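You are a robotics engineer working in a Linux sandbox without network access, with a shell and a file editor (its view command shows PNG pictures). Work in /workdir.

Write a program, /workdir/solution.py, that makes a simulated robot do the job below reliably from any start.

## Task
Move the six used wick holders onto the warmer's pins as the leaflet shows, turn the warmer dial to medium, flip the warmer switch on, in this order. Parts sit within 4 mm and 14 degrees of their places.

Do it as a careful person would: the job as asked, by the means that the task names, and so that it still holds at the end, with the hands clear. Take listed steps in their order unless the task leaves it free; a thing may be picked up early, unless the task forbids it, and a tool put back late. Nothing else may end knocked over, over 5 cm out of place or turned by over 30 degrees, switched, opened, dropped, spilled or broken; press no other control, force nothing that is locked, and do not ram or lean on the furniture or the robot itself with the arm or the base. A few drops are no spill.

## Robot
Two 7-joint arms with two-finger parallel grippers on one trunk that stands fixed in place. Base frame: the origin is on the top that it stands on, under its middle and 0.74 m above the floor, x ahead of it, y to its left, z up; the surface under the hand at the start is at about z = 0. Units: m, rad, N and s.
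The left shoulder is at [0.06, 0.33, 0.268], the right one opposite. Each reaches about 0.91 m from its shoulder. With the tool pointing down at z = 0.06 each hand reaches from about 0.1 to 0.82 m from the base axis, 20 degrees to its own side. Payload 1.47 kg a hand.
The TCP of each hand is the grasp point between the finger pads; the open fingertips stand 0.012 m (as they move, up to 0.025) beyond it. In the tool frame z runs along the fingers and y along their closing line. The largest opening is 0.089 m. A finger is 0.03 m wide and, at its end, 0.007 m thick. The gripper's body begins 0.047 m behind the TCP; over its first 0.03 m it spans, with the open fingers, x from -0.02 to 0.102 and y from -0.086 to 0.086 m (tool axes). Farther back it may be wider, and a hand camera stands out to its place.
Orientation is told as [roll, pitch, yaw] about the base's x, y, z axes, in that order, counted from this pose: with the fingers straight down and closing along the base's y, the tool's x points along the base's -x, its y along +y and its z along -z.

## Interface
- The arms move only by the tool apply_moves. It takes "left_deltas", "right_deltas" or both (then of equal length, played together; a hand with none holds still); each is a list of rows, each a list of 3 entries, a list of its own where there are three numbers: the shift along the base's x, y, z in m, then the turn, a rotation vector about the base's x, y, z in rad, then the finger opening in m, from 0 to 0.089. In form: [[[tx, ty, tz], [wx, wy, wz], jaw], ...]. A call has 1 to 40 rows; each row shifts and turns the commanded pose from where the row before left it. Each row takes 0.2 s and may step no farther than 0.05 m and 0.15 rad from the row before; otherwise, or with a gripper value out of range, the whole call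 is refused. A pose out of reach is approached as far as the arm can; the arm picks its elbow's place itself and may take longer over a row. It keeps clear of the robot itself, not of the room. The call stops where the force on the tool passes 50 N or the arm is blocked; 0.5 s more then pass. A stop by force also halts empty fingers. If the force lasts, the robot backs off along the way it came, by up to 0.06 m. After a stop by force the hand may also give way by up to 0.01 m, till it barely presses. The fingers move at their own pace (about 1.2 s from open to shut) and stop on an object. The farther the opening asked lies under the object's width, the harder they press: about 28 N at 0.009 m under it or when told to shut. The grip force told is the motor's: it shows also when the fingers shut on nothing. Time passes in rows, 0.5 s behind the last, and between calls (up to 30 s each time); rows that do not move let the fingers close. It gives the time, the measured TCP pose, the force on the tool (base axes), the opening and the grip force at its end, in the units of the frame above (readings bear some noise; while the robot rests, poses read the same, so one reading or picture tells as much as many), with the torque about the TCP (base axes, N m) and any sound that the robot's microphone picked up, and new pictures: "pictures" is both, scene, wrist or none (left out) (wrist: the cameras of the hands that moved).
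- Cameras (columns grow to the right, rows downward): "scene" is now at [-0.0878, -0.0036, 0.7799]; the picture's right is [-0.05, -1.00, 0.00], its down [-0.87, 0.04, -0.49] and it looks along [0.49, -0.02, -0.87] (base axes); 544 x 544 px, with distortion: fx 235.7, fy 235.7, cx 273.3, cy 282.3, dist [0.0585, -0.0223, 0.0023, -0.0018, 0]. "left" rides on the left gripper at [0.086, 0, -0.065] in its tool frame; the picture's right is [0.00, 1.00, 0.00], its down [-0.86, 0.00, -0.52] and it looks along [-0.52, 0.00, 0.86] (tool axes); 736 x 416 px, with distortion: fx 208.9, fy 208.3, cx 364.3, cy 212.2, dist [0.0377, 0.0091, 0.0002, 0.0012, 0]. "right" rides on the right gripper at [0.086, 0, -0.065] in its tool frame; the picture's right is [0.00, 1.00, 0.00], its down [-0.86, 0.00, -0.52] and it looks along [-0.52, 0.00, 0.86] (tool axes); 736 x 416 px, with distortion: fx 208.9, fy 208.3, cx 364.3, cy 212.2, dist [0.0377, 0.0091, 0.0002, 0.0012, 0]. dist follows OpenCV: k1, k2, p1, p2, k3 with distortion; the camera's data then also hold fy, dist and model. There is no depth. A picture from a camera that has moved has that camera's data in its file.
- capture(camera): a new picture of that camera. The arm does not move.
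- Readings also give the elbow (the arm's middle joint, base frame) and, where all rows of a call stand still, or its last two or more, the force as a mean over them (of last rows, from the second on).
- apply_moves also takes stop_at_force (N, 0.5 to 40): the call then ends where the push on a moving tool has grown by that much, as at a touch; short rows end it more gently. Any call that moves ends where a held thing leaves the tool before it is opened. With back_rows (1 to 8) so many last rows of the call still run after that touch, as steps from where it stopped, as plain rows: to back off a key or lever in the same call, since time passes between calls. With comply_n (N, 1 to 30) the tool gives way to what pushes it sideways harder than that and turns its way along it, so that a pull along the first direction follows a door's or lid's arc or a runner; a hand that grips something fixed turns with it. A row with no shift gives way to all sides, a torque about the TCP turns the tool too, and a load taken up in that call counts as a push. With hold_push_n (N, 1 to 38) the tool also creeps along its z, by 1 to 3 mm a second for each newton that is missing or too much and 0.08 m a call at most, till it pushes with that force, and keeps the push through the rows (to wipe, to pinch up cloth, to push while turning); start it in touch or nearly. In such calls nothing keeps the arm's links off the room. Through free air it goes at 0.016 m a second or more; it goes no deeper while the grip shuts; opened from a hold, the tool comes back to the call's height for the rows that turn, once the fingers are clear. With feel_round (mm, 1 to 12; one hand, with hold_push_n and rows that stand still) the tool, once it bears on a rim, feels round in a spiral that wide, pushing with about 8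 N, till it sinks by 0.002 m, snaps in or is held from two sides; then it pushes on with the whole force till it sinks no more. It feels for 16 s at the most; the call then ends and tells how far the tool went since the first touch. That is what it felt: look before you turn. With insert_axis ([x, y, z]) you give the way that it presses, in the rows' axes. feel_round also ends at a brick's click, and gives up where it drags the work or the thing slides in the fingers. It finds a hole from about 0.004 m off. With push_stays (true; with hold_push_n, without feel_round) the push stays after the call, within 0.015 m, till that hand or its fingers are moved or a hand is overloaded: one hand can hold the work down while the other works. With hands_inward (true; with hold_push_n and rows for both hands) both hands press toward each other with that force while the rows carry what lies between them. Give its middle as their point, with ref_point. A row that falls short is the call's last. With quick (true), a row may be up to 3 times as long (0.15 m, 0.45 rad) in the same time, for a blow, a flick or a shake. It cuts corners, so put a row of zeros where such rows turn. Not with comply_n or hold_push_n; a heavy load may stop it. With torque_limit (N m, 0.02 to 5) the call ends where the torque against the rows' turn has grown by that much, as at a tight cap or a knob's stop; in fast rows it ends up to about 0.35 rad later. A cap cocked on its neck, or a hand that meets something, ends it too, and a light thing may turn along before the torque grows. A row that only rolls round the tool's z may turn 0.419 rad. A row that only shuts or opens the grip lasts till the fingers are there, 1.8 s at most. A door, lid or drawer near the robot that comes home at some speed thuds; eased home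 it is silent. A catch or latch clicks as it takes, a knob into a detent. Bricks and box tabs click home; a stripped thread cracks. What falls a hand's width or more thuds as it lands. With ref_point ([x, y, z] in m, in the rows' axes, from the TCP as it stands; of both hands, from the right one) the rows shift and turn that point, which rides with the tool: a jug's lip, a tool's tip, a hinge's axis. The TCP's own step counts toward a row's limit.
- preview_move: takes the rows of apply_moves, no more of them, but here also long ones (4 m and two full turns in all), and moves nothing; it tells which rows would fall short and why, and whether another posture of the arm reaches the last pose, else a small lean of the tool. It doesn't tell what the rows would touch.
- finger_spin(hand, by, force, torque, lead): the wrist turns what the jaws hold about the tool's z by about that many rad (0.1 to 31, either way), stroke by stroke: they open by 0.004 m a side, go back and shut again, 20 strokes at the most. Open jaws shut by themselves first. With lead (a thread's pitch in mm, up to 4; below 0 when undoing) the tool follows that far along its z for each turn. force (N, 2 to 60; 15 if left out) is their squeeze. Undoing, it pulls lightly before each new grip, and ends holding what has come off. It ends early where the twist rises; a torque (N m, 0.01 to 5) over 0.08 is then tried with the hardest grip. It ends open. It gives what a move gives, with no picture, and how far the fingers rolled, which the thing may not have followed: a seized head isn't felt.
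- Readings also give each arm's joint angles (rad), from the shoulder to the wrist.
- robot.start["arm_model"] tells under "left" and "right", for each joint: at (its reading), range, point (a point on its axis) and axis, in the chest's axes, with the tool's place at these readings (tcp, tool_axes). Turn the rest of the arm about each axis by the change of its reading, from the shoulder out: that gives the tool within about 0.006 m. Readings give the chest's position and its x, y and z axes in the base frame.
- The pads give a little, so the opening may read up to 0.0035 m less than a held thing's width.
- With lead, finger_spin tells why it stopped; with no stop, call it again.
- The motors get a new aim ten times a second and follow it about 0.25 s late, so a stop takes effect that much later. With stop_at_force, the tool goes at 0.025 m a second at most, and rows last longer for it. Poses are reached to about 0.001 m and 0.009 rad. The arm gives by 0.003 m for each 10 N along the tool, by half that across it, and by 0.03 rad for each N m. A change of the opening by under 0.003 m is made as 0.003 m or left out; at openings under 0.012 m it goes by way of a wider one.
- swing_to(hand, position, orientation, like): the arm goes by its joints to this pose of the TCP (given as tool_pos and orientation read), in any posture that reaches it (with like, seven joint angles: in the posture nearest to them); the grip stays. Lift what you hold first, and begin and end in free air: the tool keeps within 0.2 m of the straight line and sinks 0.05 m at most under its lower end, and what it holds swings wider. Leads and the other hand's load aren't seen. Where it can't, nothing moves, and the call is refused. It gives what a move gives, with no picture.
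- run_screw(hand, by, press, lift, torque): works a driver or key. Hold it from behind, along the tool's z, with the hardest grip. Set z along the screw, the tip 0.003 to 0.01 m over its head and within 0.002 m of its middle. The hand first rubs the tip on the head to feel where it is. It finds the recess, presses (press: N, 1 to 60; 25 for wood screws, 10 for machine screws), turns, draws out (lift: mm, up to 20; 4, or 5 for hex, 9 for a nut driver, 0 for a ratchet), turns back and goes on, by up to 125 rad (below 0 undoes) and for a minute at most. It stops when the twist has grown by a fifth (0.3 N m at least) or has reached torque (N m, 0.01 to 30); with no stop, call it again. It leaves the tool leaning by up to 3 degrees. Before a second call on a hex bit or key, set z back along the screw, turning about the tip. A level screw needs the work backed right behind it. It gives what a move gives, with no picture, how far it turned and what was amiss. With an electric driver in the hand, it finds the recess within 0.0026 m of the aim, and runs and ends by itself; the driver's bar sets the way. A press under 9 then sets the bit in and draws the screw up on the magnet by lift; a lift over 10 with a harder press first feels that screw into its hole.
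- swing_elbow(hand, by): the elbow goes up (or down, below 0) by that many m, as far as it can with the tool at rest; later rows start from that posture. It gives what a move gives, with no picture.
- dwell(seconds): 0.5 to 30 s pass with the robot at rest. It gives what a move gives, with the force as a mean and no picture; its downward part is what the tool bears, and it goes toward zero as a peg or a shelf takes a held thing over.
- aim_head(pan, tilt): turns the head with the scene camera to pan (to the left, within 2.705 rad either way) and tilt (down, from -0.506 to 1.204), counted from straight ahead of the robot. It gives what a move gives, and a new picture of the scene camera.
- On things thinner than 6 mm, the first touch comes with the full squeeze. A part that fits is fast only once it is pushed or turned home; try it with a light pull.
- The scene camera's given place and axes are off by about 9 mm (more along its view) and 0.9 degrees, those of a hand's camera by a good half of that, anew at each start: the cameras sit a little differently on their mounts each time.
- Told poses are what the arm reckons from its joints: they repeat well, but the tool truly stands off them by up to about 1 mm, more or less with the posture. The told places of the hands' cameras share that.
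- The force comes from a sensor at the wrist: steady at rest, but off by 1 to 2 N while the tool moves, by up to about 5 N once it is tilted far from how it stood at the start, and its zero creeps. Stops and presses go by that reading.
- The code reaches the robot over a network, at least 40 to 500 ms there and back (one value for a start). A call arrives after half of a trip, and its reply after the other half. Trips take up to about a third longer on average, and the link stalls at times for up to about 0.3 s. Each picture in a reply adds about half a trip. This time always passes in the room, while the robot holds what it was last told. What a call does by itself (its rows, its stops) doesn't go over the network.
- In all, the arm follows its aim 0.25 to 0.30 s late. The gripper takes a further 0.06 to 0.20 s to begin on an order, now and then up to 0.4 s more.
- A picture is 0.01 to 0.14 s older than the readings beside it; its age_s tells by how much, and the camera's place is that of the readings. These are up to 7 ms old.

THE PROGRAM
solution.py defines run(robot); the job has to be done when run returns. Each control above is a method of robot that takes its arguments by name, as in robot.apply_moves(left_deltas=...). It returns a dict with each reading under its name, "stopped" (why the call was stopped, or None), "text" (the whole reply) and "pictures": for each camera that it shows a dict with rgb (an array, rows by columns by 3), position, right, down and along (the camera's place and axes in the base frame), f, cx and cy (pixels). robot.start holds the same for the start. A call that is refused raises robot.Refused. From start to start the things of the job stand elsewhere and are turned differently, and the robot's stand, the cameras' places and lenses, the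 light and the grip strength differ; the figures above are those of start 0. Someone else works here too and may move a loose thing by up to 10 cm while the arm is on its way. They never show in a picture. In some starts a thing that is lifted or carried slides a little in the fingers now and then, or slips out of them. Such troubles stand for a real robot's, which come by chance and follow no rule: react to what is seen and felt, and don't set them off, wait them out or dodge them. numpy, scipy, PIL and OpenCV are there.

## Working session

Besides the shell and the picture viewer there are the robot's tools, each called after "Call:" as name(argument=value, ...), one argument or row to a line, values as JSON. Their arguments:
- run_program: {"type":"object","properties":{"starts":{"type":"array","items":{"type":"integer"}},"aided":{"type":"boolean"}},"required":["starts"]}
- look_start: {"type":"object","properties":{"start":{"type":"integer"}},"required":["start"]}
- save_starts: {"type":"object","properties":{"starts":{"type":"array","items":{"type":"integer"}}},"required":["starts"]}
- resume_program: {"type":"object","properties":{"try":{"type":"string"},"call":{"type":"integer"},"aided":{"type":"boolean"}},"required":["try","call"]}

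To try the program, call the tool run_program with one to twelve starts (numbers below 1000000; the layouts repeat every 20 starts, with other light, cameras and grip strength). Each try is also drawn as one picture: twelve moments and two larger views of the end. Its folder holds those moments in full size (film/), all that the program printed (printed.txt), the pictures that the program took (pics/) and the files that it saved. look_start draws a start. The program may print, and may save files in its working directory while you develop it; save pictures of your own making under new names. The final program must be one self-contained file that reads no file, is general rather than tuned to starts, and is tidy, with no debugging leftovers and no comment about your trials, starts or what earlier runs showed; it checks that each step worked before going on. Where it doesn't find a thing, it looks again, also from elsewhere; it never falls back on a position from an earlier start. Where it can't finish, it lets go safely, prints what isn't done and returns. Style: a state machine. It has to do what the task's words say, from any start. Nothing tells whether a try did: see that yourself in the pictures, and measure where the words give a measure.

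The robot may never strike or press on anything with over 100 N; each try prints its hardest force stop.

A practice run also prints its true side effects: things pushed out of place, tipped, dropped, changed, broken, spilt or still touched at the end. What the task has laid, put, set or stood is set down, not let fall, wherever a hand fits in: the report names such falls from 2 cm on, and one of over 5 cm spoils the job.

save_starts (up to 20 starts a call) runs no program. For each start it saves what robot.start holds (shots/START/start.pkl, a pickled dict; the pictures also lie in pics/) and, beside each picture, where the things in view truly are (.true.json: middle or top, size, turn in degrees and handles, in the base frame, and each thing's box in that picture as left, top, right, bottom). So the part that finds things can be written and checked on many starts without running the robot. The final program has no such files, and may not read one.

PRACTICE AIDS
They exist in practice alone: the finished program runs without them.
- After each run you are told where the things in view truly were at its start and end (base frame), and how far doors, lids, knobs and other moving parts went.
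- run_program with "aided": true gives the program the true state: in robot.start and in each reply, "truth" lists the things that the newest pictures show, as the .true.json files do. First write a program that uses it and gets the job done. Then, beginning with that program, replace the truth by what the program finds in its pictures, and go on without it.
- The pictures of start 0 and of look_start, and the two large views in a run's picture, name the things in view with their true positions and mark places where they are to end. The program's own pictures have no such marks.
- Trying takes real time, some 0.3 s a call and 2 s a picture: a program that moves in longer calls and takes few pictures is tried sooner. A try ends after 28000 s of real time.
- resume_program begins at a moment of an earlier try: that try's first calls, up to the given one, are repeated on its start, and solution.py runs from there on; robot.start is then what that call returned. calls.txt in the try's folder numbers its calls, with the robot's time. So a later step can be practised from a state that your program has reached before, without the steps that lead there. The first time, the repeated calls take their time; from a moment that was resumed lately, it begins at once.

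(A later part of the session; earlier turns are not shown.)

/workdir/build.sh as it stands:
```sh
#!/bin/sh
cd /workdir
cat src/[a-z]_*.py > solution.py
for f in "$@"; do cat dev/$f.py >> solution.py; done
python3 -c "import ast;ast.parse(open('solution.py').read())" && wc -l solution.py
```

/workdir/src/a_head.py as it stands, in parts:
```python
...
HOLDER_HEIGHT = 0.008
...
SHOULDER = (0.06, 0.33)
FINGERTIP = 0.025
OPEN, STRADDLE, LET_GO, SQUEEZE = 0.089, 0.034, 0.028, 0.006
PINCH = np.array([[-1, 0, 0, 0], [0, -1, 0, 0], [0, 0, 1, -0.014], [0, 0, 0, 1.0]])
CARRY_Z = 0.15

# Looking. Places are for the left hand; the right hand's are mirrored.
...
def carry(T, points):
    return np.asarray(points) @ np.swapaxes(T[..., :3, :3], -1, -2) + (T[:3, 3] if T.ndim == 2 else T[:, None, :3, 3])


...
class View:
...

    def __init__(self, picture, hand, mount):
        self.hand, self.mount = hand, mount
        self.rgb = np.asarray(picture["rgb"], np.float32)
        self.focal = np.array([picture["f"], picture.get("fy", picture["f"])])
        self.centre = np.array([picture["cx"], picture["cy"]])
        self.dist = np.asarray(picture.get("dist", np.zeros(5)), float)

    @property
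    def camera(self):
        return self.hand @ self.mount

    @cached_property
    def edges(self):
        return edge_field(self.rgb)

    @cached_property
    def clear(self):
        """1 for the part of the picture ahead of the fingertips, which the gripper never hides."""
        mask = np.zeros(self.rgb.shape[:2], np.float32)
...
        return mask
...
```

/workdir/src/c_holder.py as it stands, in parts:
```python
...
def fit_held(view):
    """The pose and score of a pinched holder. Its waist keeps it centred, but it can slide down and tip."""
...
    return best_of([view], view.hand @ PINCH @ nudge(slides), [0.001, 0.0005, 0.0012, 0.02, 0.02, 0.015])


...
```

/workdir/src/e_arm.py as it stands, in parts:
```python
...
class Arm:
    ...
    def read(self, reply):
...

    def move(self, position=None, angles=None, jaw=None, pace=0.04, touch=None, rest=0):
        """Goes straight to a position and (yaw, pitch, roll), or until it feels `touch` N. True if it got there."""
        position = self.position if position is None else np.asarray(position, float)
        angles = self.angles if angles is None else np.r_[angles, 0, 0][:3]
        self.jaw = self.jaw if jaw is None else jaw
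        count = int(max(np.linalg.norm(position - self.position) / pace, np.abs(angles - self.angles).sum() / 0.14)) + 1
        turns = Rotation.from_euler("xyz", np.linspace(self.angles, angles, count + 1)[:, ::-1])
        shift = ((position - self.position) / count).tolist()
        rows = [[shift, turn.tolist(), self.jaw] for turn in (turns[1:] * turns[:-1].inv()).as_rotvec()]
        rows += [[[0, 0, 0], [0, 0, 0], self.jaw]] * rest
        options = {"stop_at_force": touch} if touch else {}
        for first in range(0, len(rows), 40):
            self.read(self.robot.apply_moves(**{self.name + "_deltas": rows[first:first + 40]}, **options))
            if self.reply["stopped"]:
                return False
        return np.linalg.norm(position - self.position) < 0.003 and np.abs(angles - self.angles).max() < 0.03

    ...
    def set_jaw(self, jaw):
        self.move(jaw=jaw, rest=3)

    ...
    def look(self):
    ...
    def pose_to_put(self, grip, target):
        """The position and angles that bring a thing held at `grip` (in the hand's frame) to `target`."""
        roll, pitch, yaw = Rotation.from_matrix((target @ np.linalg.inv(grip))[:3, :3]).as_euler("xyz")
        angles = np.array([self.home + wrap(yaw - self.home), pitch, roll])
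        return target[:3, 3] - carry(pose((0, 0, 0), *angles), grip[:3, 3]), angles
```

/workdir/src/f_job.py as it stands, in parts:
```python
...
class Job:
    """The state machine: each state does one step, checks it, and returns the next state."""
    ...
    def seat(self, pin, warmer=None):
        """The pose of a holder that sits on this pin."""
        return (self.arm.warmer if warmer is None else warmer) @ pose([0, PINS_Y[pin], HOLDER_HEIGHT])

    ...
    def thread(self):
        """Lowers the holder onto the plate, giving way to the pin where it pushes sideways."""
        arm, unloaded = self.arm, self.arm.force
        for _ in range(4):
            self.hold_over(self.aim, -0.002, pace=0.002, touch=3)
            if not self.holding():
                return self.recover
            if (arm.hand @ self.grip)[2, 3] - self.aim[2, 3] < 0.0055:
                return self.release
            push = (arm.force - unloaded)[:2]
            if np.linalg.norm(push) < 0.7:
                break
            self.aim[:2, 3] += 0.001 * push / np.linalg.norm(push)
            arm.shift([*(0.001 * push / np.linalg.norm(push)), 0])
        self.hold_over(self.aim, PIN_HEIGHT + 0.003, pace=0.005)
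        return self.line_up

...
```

View /tmp/a.png

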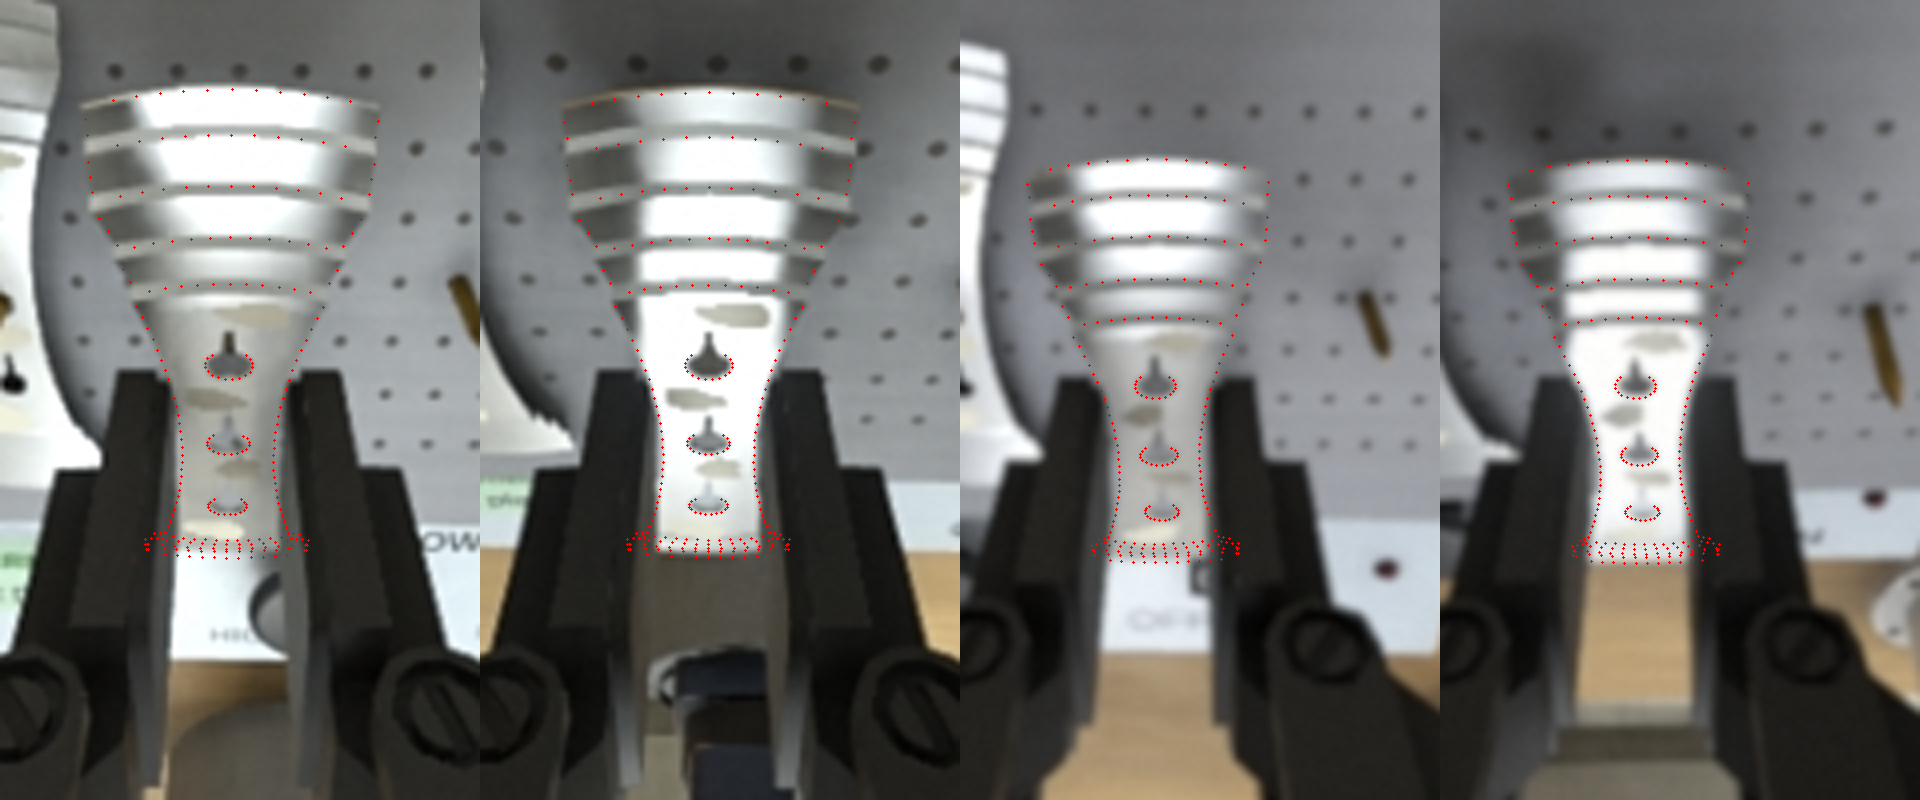

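```bash
cd /workdir && python3 - <<'E'
s=open('src/c_holder.py').read()
s=s.replace("slides = [[0, 0, z, 0, tip, 0] for z in np.arange(-0.014, 0.0061, 0.0005) for tip in np.arange(-0.5, 0.51, 0.02)]",
"slides = [[x, 0, z, 0, tip, 0] for x in (-0.0015, 0, 0.0015) for z in np.arange(-0.016, 0.0091, 0.0006)\n              for tip in np.arange(-0.5, 0.51, 0.025)]")
open('src/c_holder.py','w').write(s)
s=open('src/a_head.py').read()
s=s.replace("[0, 0, 1, -0.014]","[0, 0, 1, -0.0125]").replace("CARRY_Z = 0.15\n","CARRY_Z = 0.155\n").replace("FINGERTIP = 0.025\n","FINGERTIP, FINGER_HALF = 0.025, 0.015\n")
open('src/a_head.py','w').write(s)
s=open('src/f_job.py').read()
s=s.replace('''            if (arm.hand @ self.grip)[2, 3] - self.aim[2, 3] < 0.0055:
                return self.release
''','''            to_go = (arm.hand @ self.grip)[2, 3] - self.aim[2, 3]
            room = arm.lowest - (self.aim[2, 3] - HOLDER_HEIGHT)
            if to_go < 0.011 and min(to_go, room) < 0.0025:
                return self.release
''')
open('src/f_job.py','w').write(s)
s=open('src/e_arm.py').read()
s=s.replace('''    def move(self''','''    @property
    def lowest(self):
        """The height of the fingertips' lowest corner."""
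        return carry(self.hand, [[x, 0, -FINGERTIP] for x in (-FINGER_HALF, FINGER_HALF)])[:, 2].min()

    def move(self''')
open('src/e_arm.py','w').write(s)
E
cat > dev/dropall.py <<'E'


# ==== practice only: let every holder go somewhere on its way, to see how holders land
def _drop_carry(self):
    arm = self.arm
    rng = np.random.default_rng(int(abs(arm.position[0]) * 1e5) + self.pin)
    position, angles = arm.pose_to_put(self.grip, self.seat(self.pin))
    f = rng.choice([0.0, 0.08, 0.2, 0.35, 0.5, 0.65, 0.8, 0.92])
    p = arm.position + f * (np.r_[position[:2], CARRY_Z] - arm.position)
    arm.move(p, [arm.angles[0] + f * (angles[0] - arm.angles[0]), rng.choice([0, 0.3])])
    arm.set_jaw(0.024)
    arm.move(arm.position + [0, 0, 0.06], arm.home, OPEN); arm.look()
    hs = [t for t in arm.reply["truth"] if t["name"] == "used wick holder"]
    t = min(hs, key=lambda t: min([1] + [9 for o in SEEN if np.linalg.norm(np.array(o) - t["centre"]) < 0.004]) + np.linalg.norm(np.array(t["centre"][:2]) - p[:2]))
    SEEN.append(t["centre"])
    print("drop f", f, "at", p[:2].round(3), "->", t["centre"], "yaw", t["yaw"], "tilt", t["tilt"], t["foot_top_z"])
    self.seated[self.pin] = True
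    return None if all(self.seated) else self.choose_step
SEEN = []
Job.carry_over = _drop_carry
E
./build.sh logsuffix dropall
```

```text
879 solution.py
```

Call:
run_program(
  starts=[0,2,5,8],
  aided=true,
)

```text
start 0: the program ran to its end; ended at 213 s after 117 calls; force stops 0; side effects: none; picture: runs/013_start0/film.png
truly, at the start (base frame, m): used wick holder middle [0.255, 0.222, 0.088], turned 5.0 degrees; used wick holder middle [0.398, 0.233, 0.088], turned 16.0 degrees; used wick holder middle [0.274, 0.342, 0.088], turned -11.0 degrees; used wick holder middle [0.237, -0.226, 0.088], turned -6.0 degrees; used wick holder middle [0.36, -0.211, 0.088], turned 22.0 degrees; used wick holder middle [0.266, -0.387, 0.088], turned -6.0 degrees; warmer dial middle [0.247, 0.0, 0.066], turned to 0.0 degrees (shut 0.0, open 210.0); warmer switch middle [0.247, -0.085, 0.058], turned to -0.0 degrees (shut 0.0, open 24.0); cured candle middle [0.255, 0.222, 0.053], turned -73.0 degrees; cured candle middle [0.398, 0.233, 0.053], turned -81.0 degrees; cured candle middle [0.274, 0.342, 0.053], turned -77.0 degrees; cured candle middle [0.36, -0.211, 0.053], turned -63.0 degrees; leaflet middle [0.617, 0.076, 0.133], turned -85.0 degrees; cured candle middle [0.237, -0.226, 0.053], turned -110.0 degrees
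truly, at the end (base frame, m): used wick holder middle [0.325, 0.229, 0.004], turned 135.0 degrees; used wick holder middle [0.346, 0.225, 0.007], turned -62.0 degrees; used wick holder middle [0.281, 0.312, 0.087], turned -1.0 degrees; used wick holder middle [0.337, -0.109, 0.081], turned 49.0 degrees; used wick holder middle [0.347, -0.163, 0.036], turned 4.0 degrees; used wick holder middle [0.297, -0.288, 0.004], turned -4.0 degrees; warmer dial middle [0.247, 0.0, 0.066], turned to 0.0 degrees (shut 0.0, open 210.0); warmer switch middle [0.247, -0.085, 0.058], turned to -0.0 degrees (shut 0.0, open 24.0); cured candle middle [0.266, -0.387, 0.053], turned -118.0 degrees; cured candle middle [0.274, 0.342, 0.053], turned -77.0 degrees; cured candle middle [0.255, 0.222, 0.053], turned -73.0 degrees; cured candle middle [0.237, -0.226, 0.053], turned -110.0 degrees; cured candle middle [0.398, 0.233, 0.053], turned -81.0 degrees; cured candle middle [0.36, -0.211, 0.053], turned -63.0 degrees
truly, parts that move: warmer dial turns from 0 (shut) to 210 (open) degrees: 0 at the start, 0 to 0 on the way, 0 at the end; warmer switch turns from 0 (shut) to 24 (open) degrees: -0 at the start, -0 to -0 on the way, -0 at the end
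!! pinch   move left None None {'jaw': 0.024, 'rest': 3} -> [0.3051 0.1641 0.1551] [ 3.18  0.3  -0.  ] gap 0.0240 F [ 0.1  0.2 -0.1] None t=65.4 ['heard: thud']
drop f 0.5 at [0.305 0.164] -> [0.327, 0.229, 0.004] yaw 135.0 tilt 180 [0.0, 0.008]
drop f 0.35 at [0.382 0.174] -> [0.346, 0.225, 0.007] yaw -62.0 tilt 3 [0.0, 0.013]
drop f 0.08 at [0.28  0.317] -> [0.281, 0.312, 0.087] yaw -1.0 tilt 7 [0.079, 0.095]
drop f 0.2 at [ 0.36  -0.173] -> [0.347, -0.163, 0.036] yaw 4.0 tilt 133 [-0.006, 0.078]
drop f 0.8 at [ 0.331 -0.096] -> [0.337, -0.109, 0.081] yaw 49.0 tilt 14 [0.069, 0.093]
!! pinch   move right None None {'jaw': 0.024, 'rest': 3} -> [ 0.2976 -0.2882  0.155 ] [-3.2  0.   0. ] gap 0.0240 F [ 0.4 -0.3  0.4] None t=207.6 ['heard: thud']
drop f 0.35 at [ 0.297 -0.288] -> [0.297, -0.288, 0.004] yaw -4.0 tilt 0 [0.0, 0.008]
Not done: dial at medium, switch on
unusual: {} touches 0

start 2: the program ran to its end; ended at 208 s after 117 calls; force stops 0; side effects: none; picture: runs/013_start2/film.png
truly, at the start (base frame, m): used wick holder middle [0.245, 0.091, 0.088], turned -18.0 degrees; used wick holder middle [0.46, 0.119, 0.088], turned 10.0 degrees; used wick holder middle [0.25, 0.275, 0.088], turned 0.0 degrees; used wick holder middle [0.233, -0.35, 0.088], turned 20.0 degrees; used wick holder middle [0.431, -0.299, 0.088], turned -5.0 degrees; used wick holder middle [0.458, -0.441, 0.088], turned 20.0 degrees; warmer dial middle [0.247, -0.1, 0.066], turned to 0.0 degrees (shut 0.0, open 210.0); warmer switch middle [0.247, -0.185, 0.058], turned to -0.0 degrees (shut 0.0, open 24.0); cured candle middle [0.46, 0.119, 0.053], turned -87.0 degrees; cured candle middle [0.245, 0.091, 0.053], turned -96.0 degrees; leaflet middle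 [0.648, -0.068, 0.133], turned -94.0 degrees; cured candle middle [0.431, -0.299, 0.053], turned -90.0 degrees; cured candle middle [0.25, 0.275, 0.053], turned -66.0 degrees; cured candle middle [0.233, -0.35, 0.053], turned -84.0 degrees; cured candle middle [0.458, -0.441, 0.053], turned -92.0 degrees
truly, at the end (base frame, m): used wick holder middle [0.264, 0.075, 0.083], turned -14.0 degrees; used wick holder middle [0.455, 0.066, 0.004], turned -15.0 degrees; used wick holder middle [0.285, 0.157, 0.004], turned -2.0 degrees; used wick holder middle [0.306, -0.361, 0.004], turned -135.0 degrees; used wick holder middle [0.403, -0.196, 0.081], turned 72.0 degrees; used wick holder middle [0.313, -0.306, 0.004], turned -1.0 degrees; warmer dial middle [0.247, -0.1, 0.066], turned to 0.0 degrees (shut 0.0, open 210.0); warmer switch middle [0.247, -0.185, 0.058], turned to -0.0 degrees (shut 0.0, open 24.0); cured candle middle [0.25, 0.275, 0.053], turned -66.0 degrees; cured candle middle [0.458, -0.441, 0.053], turned -92.0 degrees; cured candle middle [0.233, -0.35, 0.053], turned -84.0 degrees; cured candle middle [0.431, -0.299, 0.053], turned -90.0 degrees; cured candle middle [0.245, 0.091, 0.053], turned -96.0 degrees; cured candle middle [0.46, 0.119, 0.053], turned -87.0 degrees
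truly, parts that move: warmer dial turns from 0 (shut) to 210 (open) degrees: 0 at the start, 0 to 0 on the way, 0 at the end; warmer switch turns from 0 (shut) to 24 (open) degrees: -0 at the start, -0 to -0 on the way, -0 at the end
drop f 0.2 at [0.267 0.074] -> [0.264, 0.075, 0.083] yaw -14.0 tilt 13 [0.068, 0.099]
!! pinch   move left None None {'jaw': 0.024, 'rest': 3} -> [0.4219 0.0648 0.1553] [3.24 0.   0.  ] gap 0.0240 F [ 0.4  0.2 -0.4] None t=85.7 ['heard: thud']
drop f 0.35 at [0.422 0.065] -> [0.455, 0.066, 0.004] yaw -15.0 tilt 180 [0.0, 0.008]
!! pinch   move left None None {'jaw': 0.024, 'rest': 3} -> [0.2858 0.1508 0.1546] [ 3.13 -0.    0.  ] gap 0.0240 F [ 0.2  0.2 -0.3] None t=105.8 ['heard: thud']
drop f 0.35 at [0.285 0.151] -> [0.285, 0.157, 0.004] yaw -2.0 tilt 0 [0.0, 0.008]
drop f 0.5 at [ 0.394 -0.21 ] -> [0.403, -0.196, 0.081] yaw 72.0 tilt 7 [0.073, 0.088]
drop f 0.5 at [ 0.294 -0.256] -> [0.306, -0.361, 0.004] yaw -135.0 tilt 180 [0.0, 0.008]
drop f 0.92 at [ 0.364 -0.224] -> [0.403, -0.196, 0.081] yaw 72.0 tilt 7 [0.073, 0.088]
Not done: dial at medium, switch on
unusual: {} touches 0

start 5: the program ran to its end; ended at 237 s after 117 calls; force stops 0; side effects: none; picture: runs/013_start5/film.png
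truly, at the start (base frame, m): used wick holder middle [0.242, 0.207, 0.088], turned -29.0 degrees; used wick holder middle [0.384, 0.192, 0.088], turned 0.0 degrees; used wick holder middle [0.303, 0.393, 0.088], turned -44.0 degrees; used wick holder middle [0.2, -0.239, 0.088], turned 9.0 degrees; used wick holder middle [0.372, -0.189, 0.088], turned 9.0 degrees; used wick holder middle [0.393, -0.346, 0.088], turned 37.0 degrees; warmer dial middle [0.197, 0.0, 0.066], turned to 0.0 degrees (shut 0.0, open 210.0); warmer switch middle [0.197, -0.085, 0.058], turned to -0.0 degrees (shut 0.0, open 24.0); cured candle middle [0.372, -0.189, 0.053], turned -76.0 degrees; cured candle middle [0.384, 0.192, 0.053], turned -97.0 degrees; cured candle middle [0.242, 0.207, 0.053], turned -107.0 degrees; cured candle middle [0.303, 0.393, 0.053], turned -110.0 degrees; leaflet middle [0.569, 0.104, 0.133], turned -88.0 degrees; cured candle middle [0.2, -0.239, 0.053], turned -95.0 degrees; cured candle middle [0.393, -0.346, 0.053], turned -75.0 degrees
truly, at the end (base frame, m): used wick holder middle [0.253, 0.185, 0.087], turned -39.0 degrees; used wick holder middle [0.44, 0.256, 0.004], turned -79.0 degrees; used wick holder middle [0.316, 0.255, 0.004], turned -34.0 degrees; used wick holder middle [0.201, -0.238, 0.088], turned 8.0 degrees; used wick holder middle [0.318, -0.076, 0.082], turned -47.0 degrees; used wick holder middle [0.224, -0.188, 0.004], turned 172.0 degrees; warmer dial middle [0.197, 0.0, 0.066], turned to 0.0 degrees (shut 0.0, open 210.0); warmer switch middle [0.197, -0.085, 0.058], turned to -0.0 degrees (shut 0.0, open 24.0); cured candle middle [0.303, 0.393, 0.053], turned -110.0 degrees; cured candle middle [0.393, -0.346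, 0.053], turned -75.0 degrees; cured candle middle [0.2, -0.239, 0.053], turned -95.0 degrees; cured candle middle [0.242, 0.207, 0.053], turned -107.0 degrees; cured candle middle [0.372, -0.189, 0.053], turned -76.0 degrees; cured candle middle [0.384, 0.192, 0.053], turned -97.0 degrees
truly, parts that move: warmer dial turns from 0 (shut) to 210 (open) degrees: 0 at the start, 0 to 0 on the way, 0 at the end; warmer switch turns from 0 (shut) to 24 (open) degrees: -0 at the start, -0 to -0 on the way, -0 at the end
drop f 0.0 at [0.384 0.192] -> [0.44, 0.256, 0.004] yaw -79.0 tilt 0 [0.0, 0.008]
drop f 0.08 at [0.249 0.195] -> [0.253, 0.185, 0.087] yaw -39.0 tilt 156 [0.062, 0.113]
!! pinch   move left None None {'jaw': 0.024, 'rest': 3} -> [0.304  0.2629 0.155 ] [2.64 0.31 0.  ] gap 0.0240 F [0.2 0.3 0.7] None t=117.9 ['heard: thud']
drop f 0.35 at [0.304 0.263] -> [0.316, 0.255, 0.004] yaw -34.0 tilt 0 [0.0, 0.008]
drop f 0.8 at [ 0.318 -0.055] -> [0.318, -0.076, 0.082] yaw -47.0 tilt 0 [0.078, 0.086]
drop f 0.0 at [ 0.199 -0.238] -> [0.201, -0.238, 0.088] yaw 8.0 tilt 0 [0.084, 0.092]
drop f 0.65 at [ 0.335 -0.19 ] -> [0.224, -0.188, 0.004] yaw 172.0 tilt 180 [0.0, 0.008]
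Not done: dial at medium, switch on
unusual: {} touches 0

start 8: the program ran to its end; ended at 215 s after 100 calls; force stops 0; side effects: none; picture: runs/013_start8/film.png
truly, at the start (base frame, m): used wick holder middle [0.254, 0.272, 0.088], turned 1.0 degrees; used wick holder middle [0.387, 0.199, 0.088], turned 27.0 degrees; used wick holder middle [0.4, 0.35, 0.088], turned 5.0 degrees; used wick holder middle [0.205, -0.226, 0.088], turned 26.0 degrees; used wick holder middle [0.433, -0.217, 0.088], turned 10.0 degrees; used wick holder middle [0.352, -0.363, 0.088], turned 44.0 degrees; warmer dial middle [0.247, 0.0, 0.066], turned to 0.0 degrees (shut 0.0, open 210.0); warmer switch middle [0.247, -0.085, 0.058], turned to -0.0 degrees (shut 0.0, open 24.0); cured candle middle [0.387, 0.199, 0.053], turned -70.0 degrees; cured candle middle [0.4, 0.35, 0.053], turned -61.0 degrees; cured candle middle [0.433, -0.217, 0.053], turned -75.0 degrees; cured candle middle [0.254, 0.272, 0.053], turned -77.0 degrees; leaflet middle [0.623, 0.033, 0.133], turned -86.0 degrees; cured candle middle [0.205, -0.226, 0.053], turned -78.0 degrees; cured candle middle [0.352, -0.363, 0.053], turned -68.0 degrees
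truly, at the end (base frame, m): used wick holder middle [0.336, 0.106, 0.086], turned -1.0 degrees; used wick holder middle [0.36, 0.124, 0.082], turned 6.0 degrees; used wick holder middle [0.386, 0.084, 0.082], turned 11.0 degrees; used wick holder middle [0.205, -0.226, 0.088], turned 26.0 degrees; used wick holder middle [0.433, -0.217, 0.088], turned 10.0 degrees; used wick holder middle [0.352, -0.363, 0.088], turned 44.0 degrees; warmer dial middle [0.247, 0.0, 0.066], turned to 0.0 degrees (shut 0.0, open 210.0); warmer switch middle [0.247, -0.085, 0.058], turned to -0.0 degrees (shut 0.0, open 24.0); cured candle middle [0.352, -0.363, 0.053], turned -68.0 degrees; cured candle middle [0.4, 0.35, 0.053], turned -61.0 degrees; cured candle middle [0.254, 0.272, 0.053], turned -77.0 degrees; cured candle middle [0.205, -0.226, 0.053], turned -78.0 degrees; cured candle middle [0.387, 0.199, 0.053], turned -70.0 degrees; cured candle middle [0.433, -0.217, 0.053], turned -75.0 degrees
truly, parts that move: warmer dial turns from 0 (shut) to 210 (open) degrees: 0 at the start, 0 to 0 on the way, 0 at the end; warmer switch turns from 0 (shut) to 24 (open) degrees: -0 at the start, -0 to -0 on the way, -0 at the end
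drop f 0.8 at [0.362 0.123] -> [0.36, 0.123, 0.082] yaw 6.0 tilt 0 [0.078, 0.086]
drop f 0.8 at [0.336 0.104] -> [0.337, 0.107, 0.086] yaw -2.0 tilt 5 [0.078, 0.095]
drop f 0.8 at [0.365 0.086] -> [0.386, 0.084, 0.082] yaw 11.0 tilt 180 [0.078, 0.086]
Stopped: could not find the warmer
Not done: holder on pin 4 from the left, holder on pin 5 from the left, holder on pin 6 from the left, dial at medium, switch on
unusual: {'find_warmer': 6, 'measure_warmer': 6, 'survey': 1, 'approach': 3, 'pinch': 3} touches 0
```

```bash
cd /workdir && cat build.sh && wc -l src/*.py dev/*.py && cat src/a_head.py src/b_warmer.py
```

```text
#!/bin/sh
cd /workdir
cat src/[a-z]_*.py > solution.py
for f in "$@"; do cat dev/$f.py >> solution.py; done
python3 -c "import ast;ast.parse(open('solution.py').read())" && wc -l solution.py
  167 src/a_head.py
  127 src/b_warmer.py
  116 src/c_holder.py
   29 src/d_panel.py
   87 src/e_arm.py
  288 src/f_job.py
   88 dev/aided.py
   42 dev/ba1.py
   29 dev/base.py
    7 dev/data.py
   20 dev/dropall.py
   16 dev/e1.py
   32 dev/e2.py
   38 dev/e3.py
   39 dev/geo.py
   17 dev/lib.py
   45 dev/logsuffix.py
   11 dev/mont.py
   11 dev/retries.py
   18 dev/t_cal.py
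 1227 total
"""Puts the six wick holders on the warmer's pins, turns the dial to MED and switches the warmer on.

Each hand first calibrates its camera on the dot grid of the warmer's plate. A holder is found by
its outline, pinched at its waist, measured again between the fingers and lowered over its pin
with a force stop. The job runs as a state machine (class Job); each state checks its own result.
Poses are 4 x 4 matrices in the base frame; units are m, rad and N.
"""
from collections import Counter
from functools import cached_property

import cv2
import numpy as np
from scipy.optimize import least_squares
from scipy.spatial import cKDTree
from scipy.spatial.transform import Rotation

# The warmer, in its own frame: origin in the middle of the plate's top, controls toward -x.
PLATE_Z = 0.078
PLATE_HALF = (0.0665, 0.130)
DOT_PITCH = (0.0133, 0.0100)
DOT_REACH = (3, 12)
PINS_Y = (0.105, 0.063, 0.021, -0.021, -0.063, -0.105)
PIN_HEIGHT = 0.022
PANEL_Z = -0.022
DIAL = np.array([-0.108, 0.0, -0.006])
DIAL_RADIUS = 0.016
DIAL_MED = np.radians(-140)
SWITCH = np.array([-0.108, -0.085, -0.018])
LAMP = np.array([-0.106, -0.127, -0.020])

# A holder, in its own frame: origin in the middle hole on the top face, keyhole slots toward +x.
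HOLDER_HALF = 0.0526
HOLDER_HEIGHT = 0.008
HOLE_RADIUS = 0.0029
HOLES_X = (-0.018, 0.0, 0.018)
STEP_RADII = (0.0317, 0.0371, 0.0428, 0.0479)
STEP_DROP = 0.0018
ON_JAR_Z = 0.092

# The gripper.
SHOULDER = (0.06, 0.33)
FINGERTIP, FINGER_HALF = 0.025, 0.015
OPEN, STRADDLE, LET_GO, SQUEEZE = 0.089, 0.034, 0.028, 0.006
PINCH = np.array([[-1, 0, 0, 0], [0, -1, 0, 0], [0, 0, 1, -0.0125], [0, 0, 0, 1.0]])
CARRY_Z = 0.155

# Looking. Places are for the left hand; the right hand's are mirrored.
OVERVIEWS = ((0.40, 0.18, 0.32), (0.38, 0.0, 0.34), (0.28, 0.1, 0.34), (0.38, -0.12, 0.34), (0.30, 0.3, 0.34))
DOT_VIEWS = (((-0.05, 0, 0.092), (np.pi, 0, 0)), ((0, 0.03, 0.082), (np.pi / 2, 0.3, 0)),
             ((0.01, 0, 0.072), (0.3, 0, 0)), ((-0.02, 0, 0.092), (2.4, 0.2, -0.35)))
SURE = 0.55
SLIGHT_DOUBT = (0.001, 0.001, 0.001, 0.01, 0.01, 0.015)
SEARCH = 0.0015 * np.array([[0, 0], [0, 0], [1, 0], [-1, 0], [0, 1], [0, -1], [2, 0], [-2, 0]])


# ---------------------------------------------------------------- geometry

def pose(position=(0, 0, 0), yaw=0.0, pitch=0.0, roll=0.0):
    T = np.eye(4)
    T[:3, :3] = Rotation.from_euler("xyz", [roll, pitch, yaw]).as_matrix()
    T[:3, 3] = position
    return T


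def nudge(steps):
    """Poses from [shift, rotation vector]; takes one step or an array of them."""
    steps = np.asarray(steps, float)
    T = np.zeros(steps.shape[:-1] + (4, 4))
    T[..., :3, :3] = Rotation.from_rotvec(steps[..., 3:]).as_matrix()
    T[..., :3, 3] = steps[..., :3]
    T[..., 3, 3] = 1
    return T


def step_between(A, B):
    """The step that nudges pose A into pose B, in A's axes."""
    D = np.linalg.inv(A) @ B
    return np.r_[D[:3, 3], Rotation.from_matrix(D[:3, :3]).as_rotvec()]


def carry(T, points):
    return np.asarray(points) @ np.swapaxes(T[..., :3, :3], -1, -2) + (T[:3, 3] if T.ndim == 2 else T[:, None, :3, 3])


def heading(T):
    return float(np.arctan2(T[1, 0], T[0, 0]))


def wrap(angle, period=2 * np.pi):
    return (angle + period / 2) % period - period / 2


def blur(image, sigma):
    return cv2.GaussianBlur(image, (0, 0), sigma)


def sample(image, uv):
    """The image at the pixel places uv (rows by columns by 2); zero outside."""
    uv = uv.astype(np.float32)
    return cv2.remap(image, uv[..., 0], uv[..., 1], cv2.INTER_LINEAR)


def edge_field(rgb):
    """Directions of edges and lines as (cos, sin) of their doubled angle, scaled by how clearly each stands out."""
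    def slopes(image):
        return cv2.Scharr(image, -1, 1, 0) / 32, cv2.Scharr(image, -1, 0, 1) / 32

    gu, gv = slopes(blur(np.sqrt(rgb + 4), 0.6))
    (guu, guv), (_, gvv) = slopes(gu), slopes(gv)
    gu, gv = np.dstack([gu, 0.8 * guu, 0.8 * guv]), np.dstack([gv, 0.8 * guv, 0.8 * gvv])
    uu, vv, uv = (gu * gu).sum(2), (gv * gv).sum(2), (gu * gv).sum(2)
    strength = np.sqrt(uu + vv) + 1e-6
    clearness = strength / (strength + blur(strength, 3.0) + 0.1)
    return np.dstack([vv - uu, -2 * uv]) * (2 * clearness / strength ** 2)[..., None]


class View:
    """A hand camera's picture, with the hand's pose and the camera's mount in that hand."""

    def __init__(self, picture, hand, mount):
        self.hand, self.mount = hand, mount
        self.rgb = np.asarray(picture["rgb"], np.float32)
        self.focal = np.array([picture["f"], picture.get("fy", picture["f"])])
        self.centre = np.array([picture["cx"], picture["cy"]])
        self.dist = np.asarray(picture.get("dist", np.zeros(5)), float)

    @property
    def camera(self):
        return self.hand @ self.mount

    @cached_property
    def edges(self):
        return edge_field(self.rgb)

    @cached_property
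    def clear(self):
        """1 for the part of the picture ahead of the fingertips, which the gripper never hides."""
        mask = np.zeros(self.rgb.shape[:2], np.float32)
        mask[:int(self.project([[-0.008, 0, -FINGERTIP]], self.hand)[0, 1])] = 1
        return mask

    def pixels(self, points):
        """Pixel places of points given in the camera's frame."""
        depth = np.maximum(points[..., 2], 1e-3)
        x, y = np.clip(points[..., 0] / depth, -3, 3), np.clip(points[..., 1] / depth, -3, 3)
        k1, k2, p1, p2, k3 = self.dist.tolist()
        r2 = x * x + y * y
        gain = 1 + r2 * (k1 + r2 * (k2 + r2 * k3))
        u = x * gain + 2 * p1 * x * y + p2 * (r2 + 2 * x * x)
        v = y * gain + 2 * p2 * x * y + p1 * (r2 + 2 * y * y)
        return np.stack([u, v], -1) * self.focal + self.centre

    def project(self, points, frame=np.eye(4)):
        return self.pixels(carry(np.linalg.inv(self.camera) @ frame, points))

    def on_plane(self, uv, frame):
        """Where the pixels' rays meet the plane z = 0 of frame, as x, y in that frame."""
        K = np.array([[self.focal[0], 0, self.centre[0]], [0, self.focal[1], self.centre[1]], [0, 0, 1]])
        flat = cv2.undistortPoints(np.reshape(uv, (-1, 1, 2)).astype(float), K, self.dist)[:, 0]
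        T = np.linalg.inv(frame) @ self.camera
        rays = np.c_[flat, np.ones(len(flat))] @ T[:3, :3].T
        return T[:2, 3] + rays[:, :2] * (T[2, 3] / np.maximum(-rays[:, 2:], 1e-3))

    def from_above(self, image, frame, xs, ys):
        """The image laid onto the plane z = 0 of frame; rows follow xs and columns ys."""
        X, Y = np.meshgrid(xs, ys, indexing="ij")
        return sample(image, self.project(np.stack([X, Y, 0 * X], -1), frame))


# ---------------------------------------------------------------- seeing the warmer

def warmer_template(yaw, res):
    """Brightness and greenness of the warmer's top, turned by yaw, and the mask of its outline."""
    axis = np.arange(-0.2, 0.2 + res / 2, res)
    X, Y = np.meshgrid(axis, axis, indexing="ij")
    x, y = X * np.cos(yaw) + Y * np.sin(yaw), Y * np.cos(yaw) - X * np.sin(yaw)
    body = (np.abs(x + 0.035) < 0.105) & (np.abs(y) < 0.14)
    plate = x > -PLATE_HALF[0]
    label = (np.abs(x - DIAL[0]) < 0.014) & (np.abs(y - 0.095) < 0.042)
    black = (np.hypot(x - DIAL[0], y) < DIAL_RADIUS) | ((np.abs(x - SWITCH[0]) < 0.01) & (np.abs(y - SWITCH[1]) < 0.015))
    brightness = np.select([black, plate], [0.2, 0.55], 1.0)
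    return [blur(a.astype(np.float32), 1.0) for a in (brightness, label)], body.astype(np.float32)


def spot_warmer(view):
    """The rough pose of the warmer in an overview, and how well it matches (up to 1)."""
    res = 0.004
    xs, ys = np.arange(-0.05, 0.8, res), np.arange(-0.7, 0.7, res)
    frame = pose([0, 0, PLATE_Z + PANEL_Z / 2])
    top = view.from_above(blur(view.rgb, 1.0), frame, xs, ys)
    brightness = top.mean(2)
    greenness = (top[..., 1] - (top[..., 0] + top[..., 2]) / 2) / (brightness + 20)
    shown = view.from_above(np.ones(view.rgb.shape[:2], np.float32), frame, xs, ys)
    grain = np.random.default_rng(0).normal(size=brightness.shape).astype(np.float32)
    best = (-1.0, None)
    for yaw in np.radians(np.arange(-30, 31, 5)):
        templates, mask = warmer_template(yaw, res)
        score = sum(weight * cv2.matchTemplate(image, template, cv2.TM_CCOEFF_NORMED, mask=mask)
                    for weight, image, template in zip((0.6, 0.4), (brightness + 3 * grain, greenness + 0.01 * grain), templates))
        score[cv2.matchTemplate(shown, mask, cv2.TM_CCORR) < 0.95 * mask.sum()] = -1
        i, j = np.unravel_index(np.nanargmax(score), score.shape)
        if score[i, j] > best[0]:
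            best = (float(score[i, j]), pose([xs[i] + 0.2, ys[j] + 0.2, PLATE_Z], yaw))
    return best[1], best[0]


def dark_spots(view):
    """Sub-pixel places of the small dark round spots in a picture."""
    grey = np.log(view.rgb.mean(2) + 8)
    d = blur(grey, 2.6) - blur(grey, 1.0)
    peaks = (d == cv2.dilate(d, np.ones((5, 5)))) & (d > 0.02)
    v, u = np.nonzero(peaks[2:-2, 2:-2])
    v, u = v + 2, u + 2
    gu, gv = (d[v, u + 1] - d[v, u - 1]) / 2, (d[v + 1, u] - d[v - 1, u]) / 2
    uu, vv = d[v, u + 1] + d[v, u - 1] - 2 * d[v, u], d[v + 1, u] + d[v - 1, u] - 2 * d[v, u]
    uv = (d[v + 1, u + 1] + d[v - 1, u - 1] - d[v + 1, u - 1] - d[v - 1, u + 1]) / 4
    det = uu * vv - uv ** 2
    is_round = det > 0.14 * (uu + vv) ** 2
    det = np.where(is_round, det, 1)
    return np.c_[u - (vv * gu - uv * gv) / det, v - (uu * gv - uv * gu) / det][is_round]


DOTS = np.array([[i * DOT_PITCH[0], j * DOT_PITCH[1], 0] for i in range(-DOT_REACH[0], DOT_REACH[0] + 1)
                 for j in range(-DOT_REACH[1], DOT_REACH[1] + 1)])


def track_dots(view, warmer, spots, gates):
    """Refines a near guess of the warmer's pose. Returns it with the matched dots and their pixels."""
    tree = cKDTree(spots)
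    for gate in gates:
        miss, index = tree.query(view.project(DOTS, warmer))
        dots, pixels = DOTS[miss < gate], spots[index[miss < gate]]
        if len(dots) < 12:
            break
        step = least_squares(lambda s: np.r_[(view.project(dots, warmer @ nudge(s)) - pixels).ravel(), s[:3] * 30, s[3:] * 10],
                             np.zeros(6), loss="soft_l1", f_scale=0.3, x_scale=1e-3).x
        warmer = warmer @ nudge(step)
    return warmer, dots, pixels


def match_dots(view, guess):
    """Finds the whole dot grid from a rough guess. Returns (warmer pose, dots, pixels), or None."""
    spots = dark_spots(view)
    flat = view.on_plane(spots, guess)
    flat = flat[np.all(np.abs(flat) < np.add(PLATE_HALF, 0.03), 1)]
    if len(flat) < 40:
        return None
    edges = np.arange(-0.03, 0.0301, 0.001)
    best = (-1, None)
    for yaw in np.radians(np.arange(-8, 8.1, 1.0)):
        for scale in np.arange(0.92, 1.081, 0.02):
            offsets = (flat[:, None] - scale * carry(pose(yaw=yaw), DOTS)[:, :2]).reshape(-1, 2)
            offsets = offsets[np.abs(offsets).max(1) < 0.03]
            votes = blur(np.histogram2d(*offsets.T, bins=[edges, edges])[0], 1.0)
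            i, j = np.unravel_index(votes.argmax(), votes.shape)
            if votes[i, j] > best[0]:
                best = (votes[i, j], (edges[i] + 0.0005, edges[j] + 0.0005, yaw, scale))
    x, y, yaw, scale = best[1]
    eye = carry(np.linalg.inv(guess), view.camera[:3, 3])
    warmer = track_dots(view, guess @ pose(eye + (np.array([x, y, 0]) - eye) / scale, yaw), spots, (3, 2, 1))[0]
    # The grid repeats, so the shift by whole dots that explains the most spots is the true one.
    tree = cKDTree(spots)
    shifts = [pose([i * DOT_PITCH[0], j * DOT_PITCH[1], 0]) for i in range(-2, 3) for j in range(-4, 5)]
    counts = np.array([(tree.query(view.project(DOTS, warmer @ s))[0] < 1).sum() for s in shifts])
    if counts.max() < 80 or counts.max() - np.sort(counts)[-2] < 2:
        return None
    return track_dots(view, warmer @ shifts[counts.argmax()], spots, (1.5, 1))


def recheck_warmer(view, warmer):
    """The warmer's pose as this picture shows it, if enough of its dots show; else the pose as it was."""
    seen, dots, _ = track_dots(view, warmer, dark_spots(view), (2.5, 1.5, 1))
    if len(dots) < 30 or np.linalg.norm(seen[:3, 3] - warmer[:3, 3]) > 0.003:
        return warmer
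    return seen


def calibrate(matches, told_mount, warmer):
    """Fits the camera's mount and the level warmer's pose to (view, dots, pixels) from several poses.

    Returns both and the mean miss in pixels."""
    def unpack(q):
        return told_mount @ nudge(q[:6]), pose(q[6:9], q[9])

    def misses(q):
        mount, plate = unpack(q)
        return np.concatenate([(view.pixels(carry(np.linalg.inv(view.hand @ mount) @ plate, dots)) - pixels).ravel()
                               for view, dots, pixels in matches])

    def cost(q):
        return np.r_[misses(q), q[:3] / 0.003, q[3:6] / 0.005, (q[8] - PLATE_Z) / 0.0005]

    q = least_squares(cost, np.r_[np.zeros(6), warmer[:2, 3], PLATE_Z, heading(warmer)], x_scale=1e-3).x
    return *unpack(q), float(np.abs(misses(q)).mean())
```

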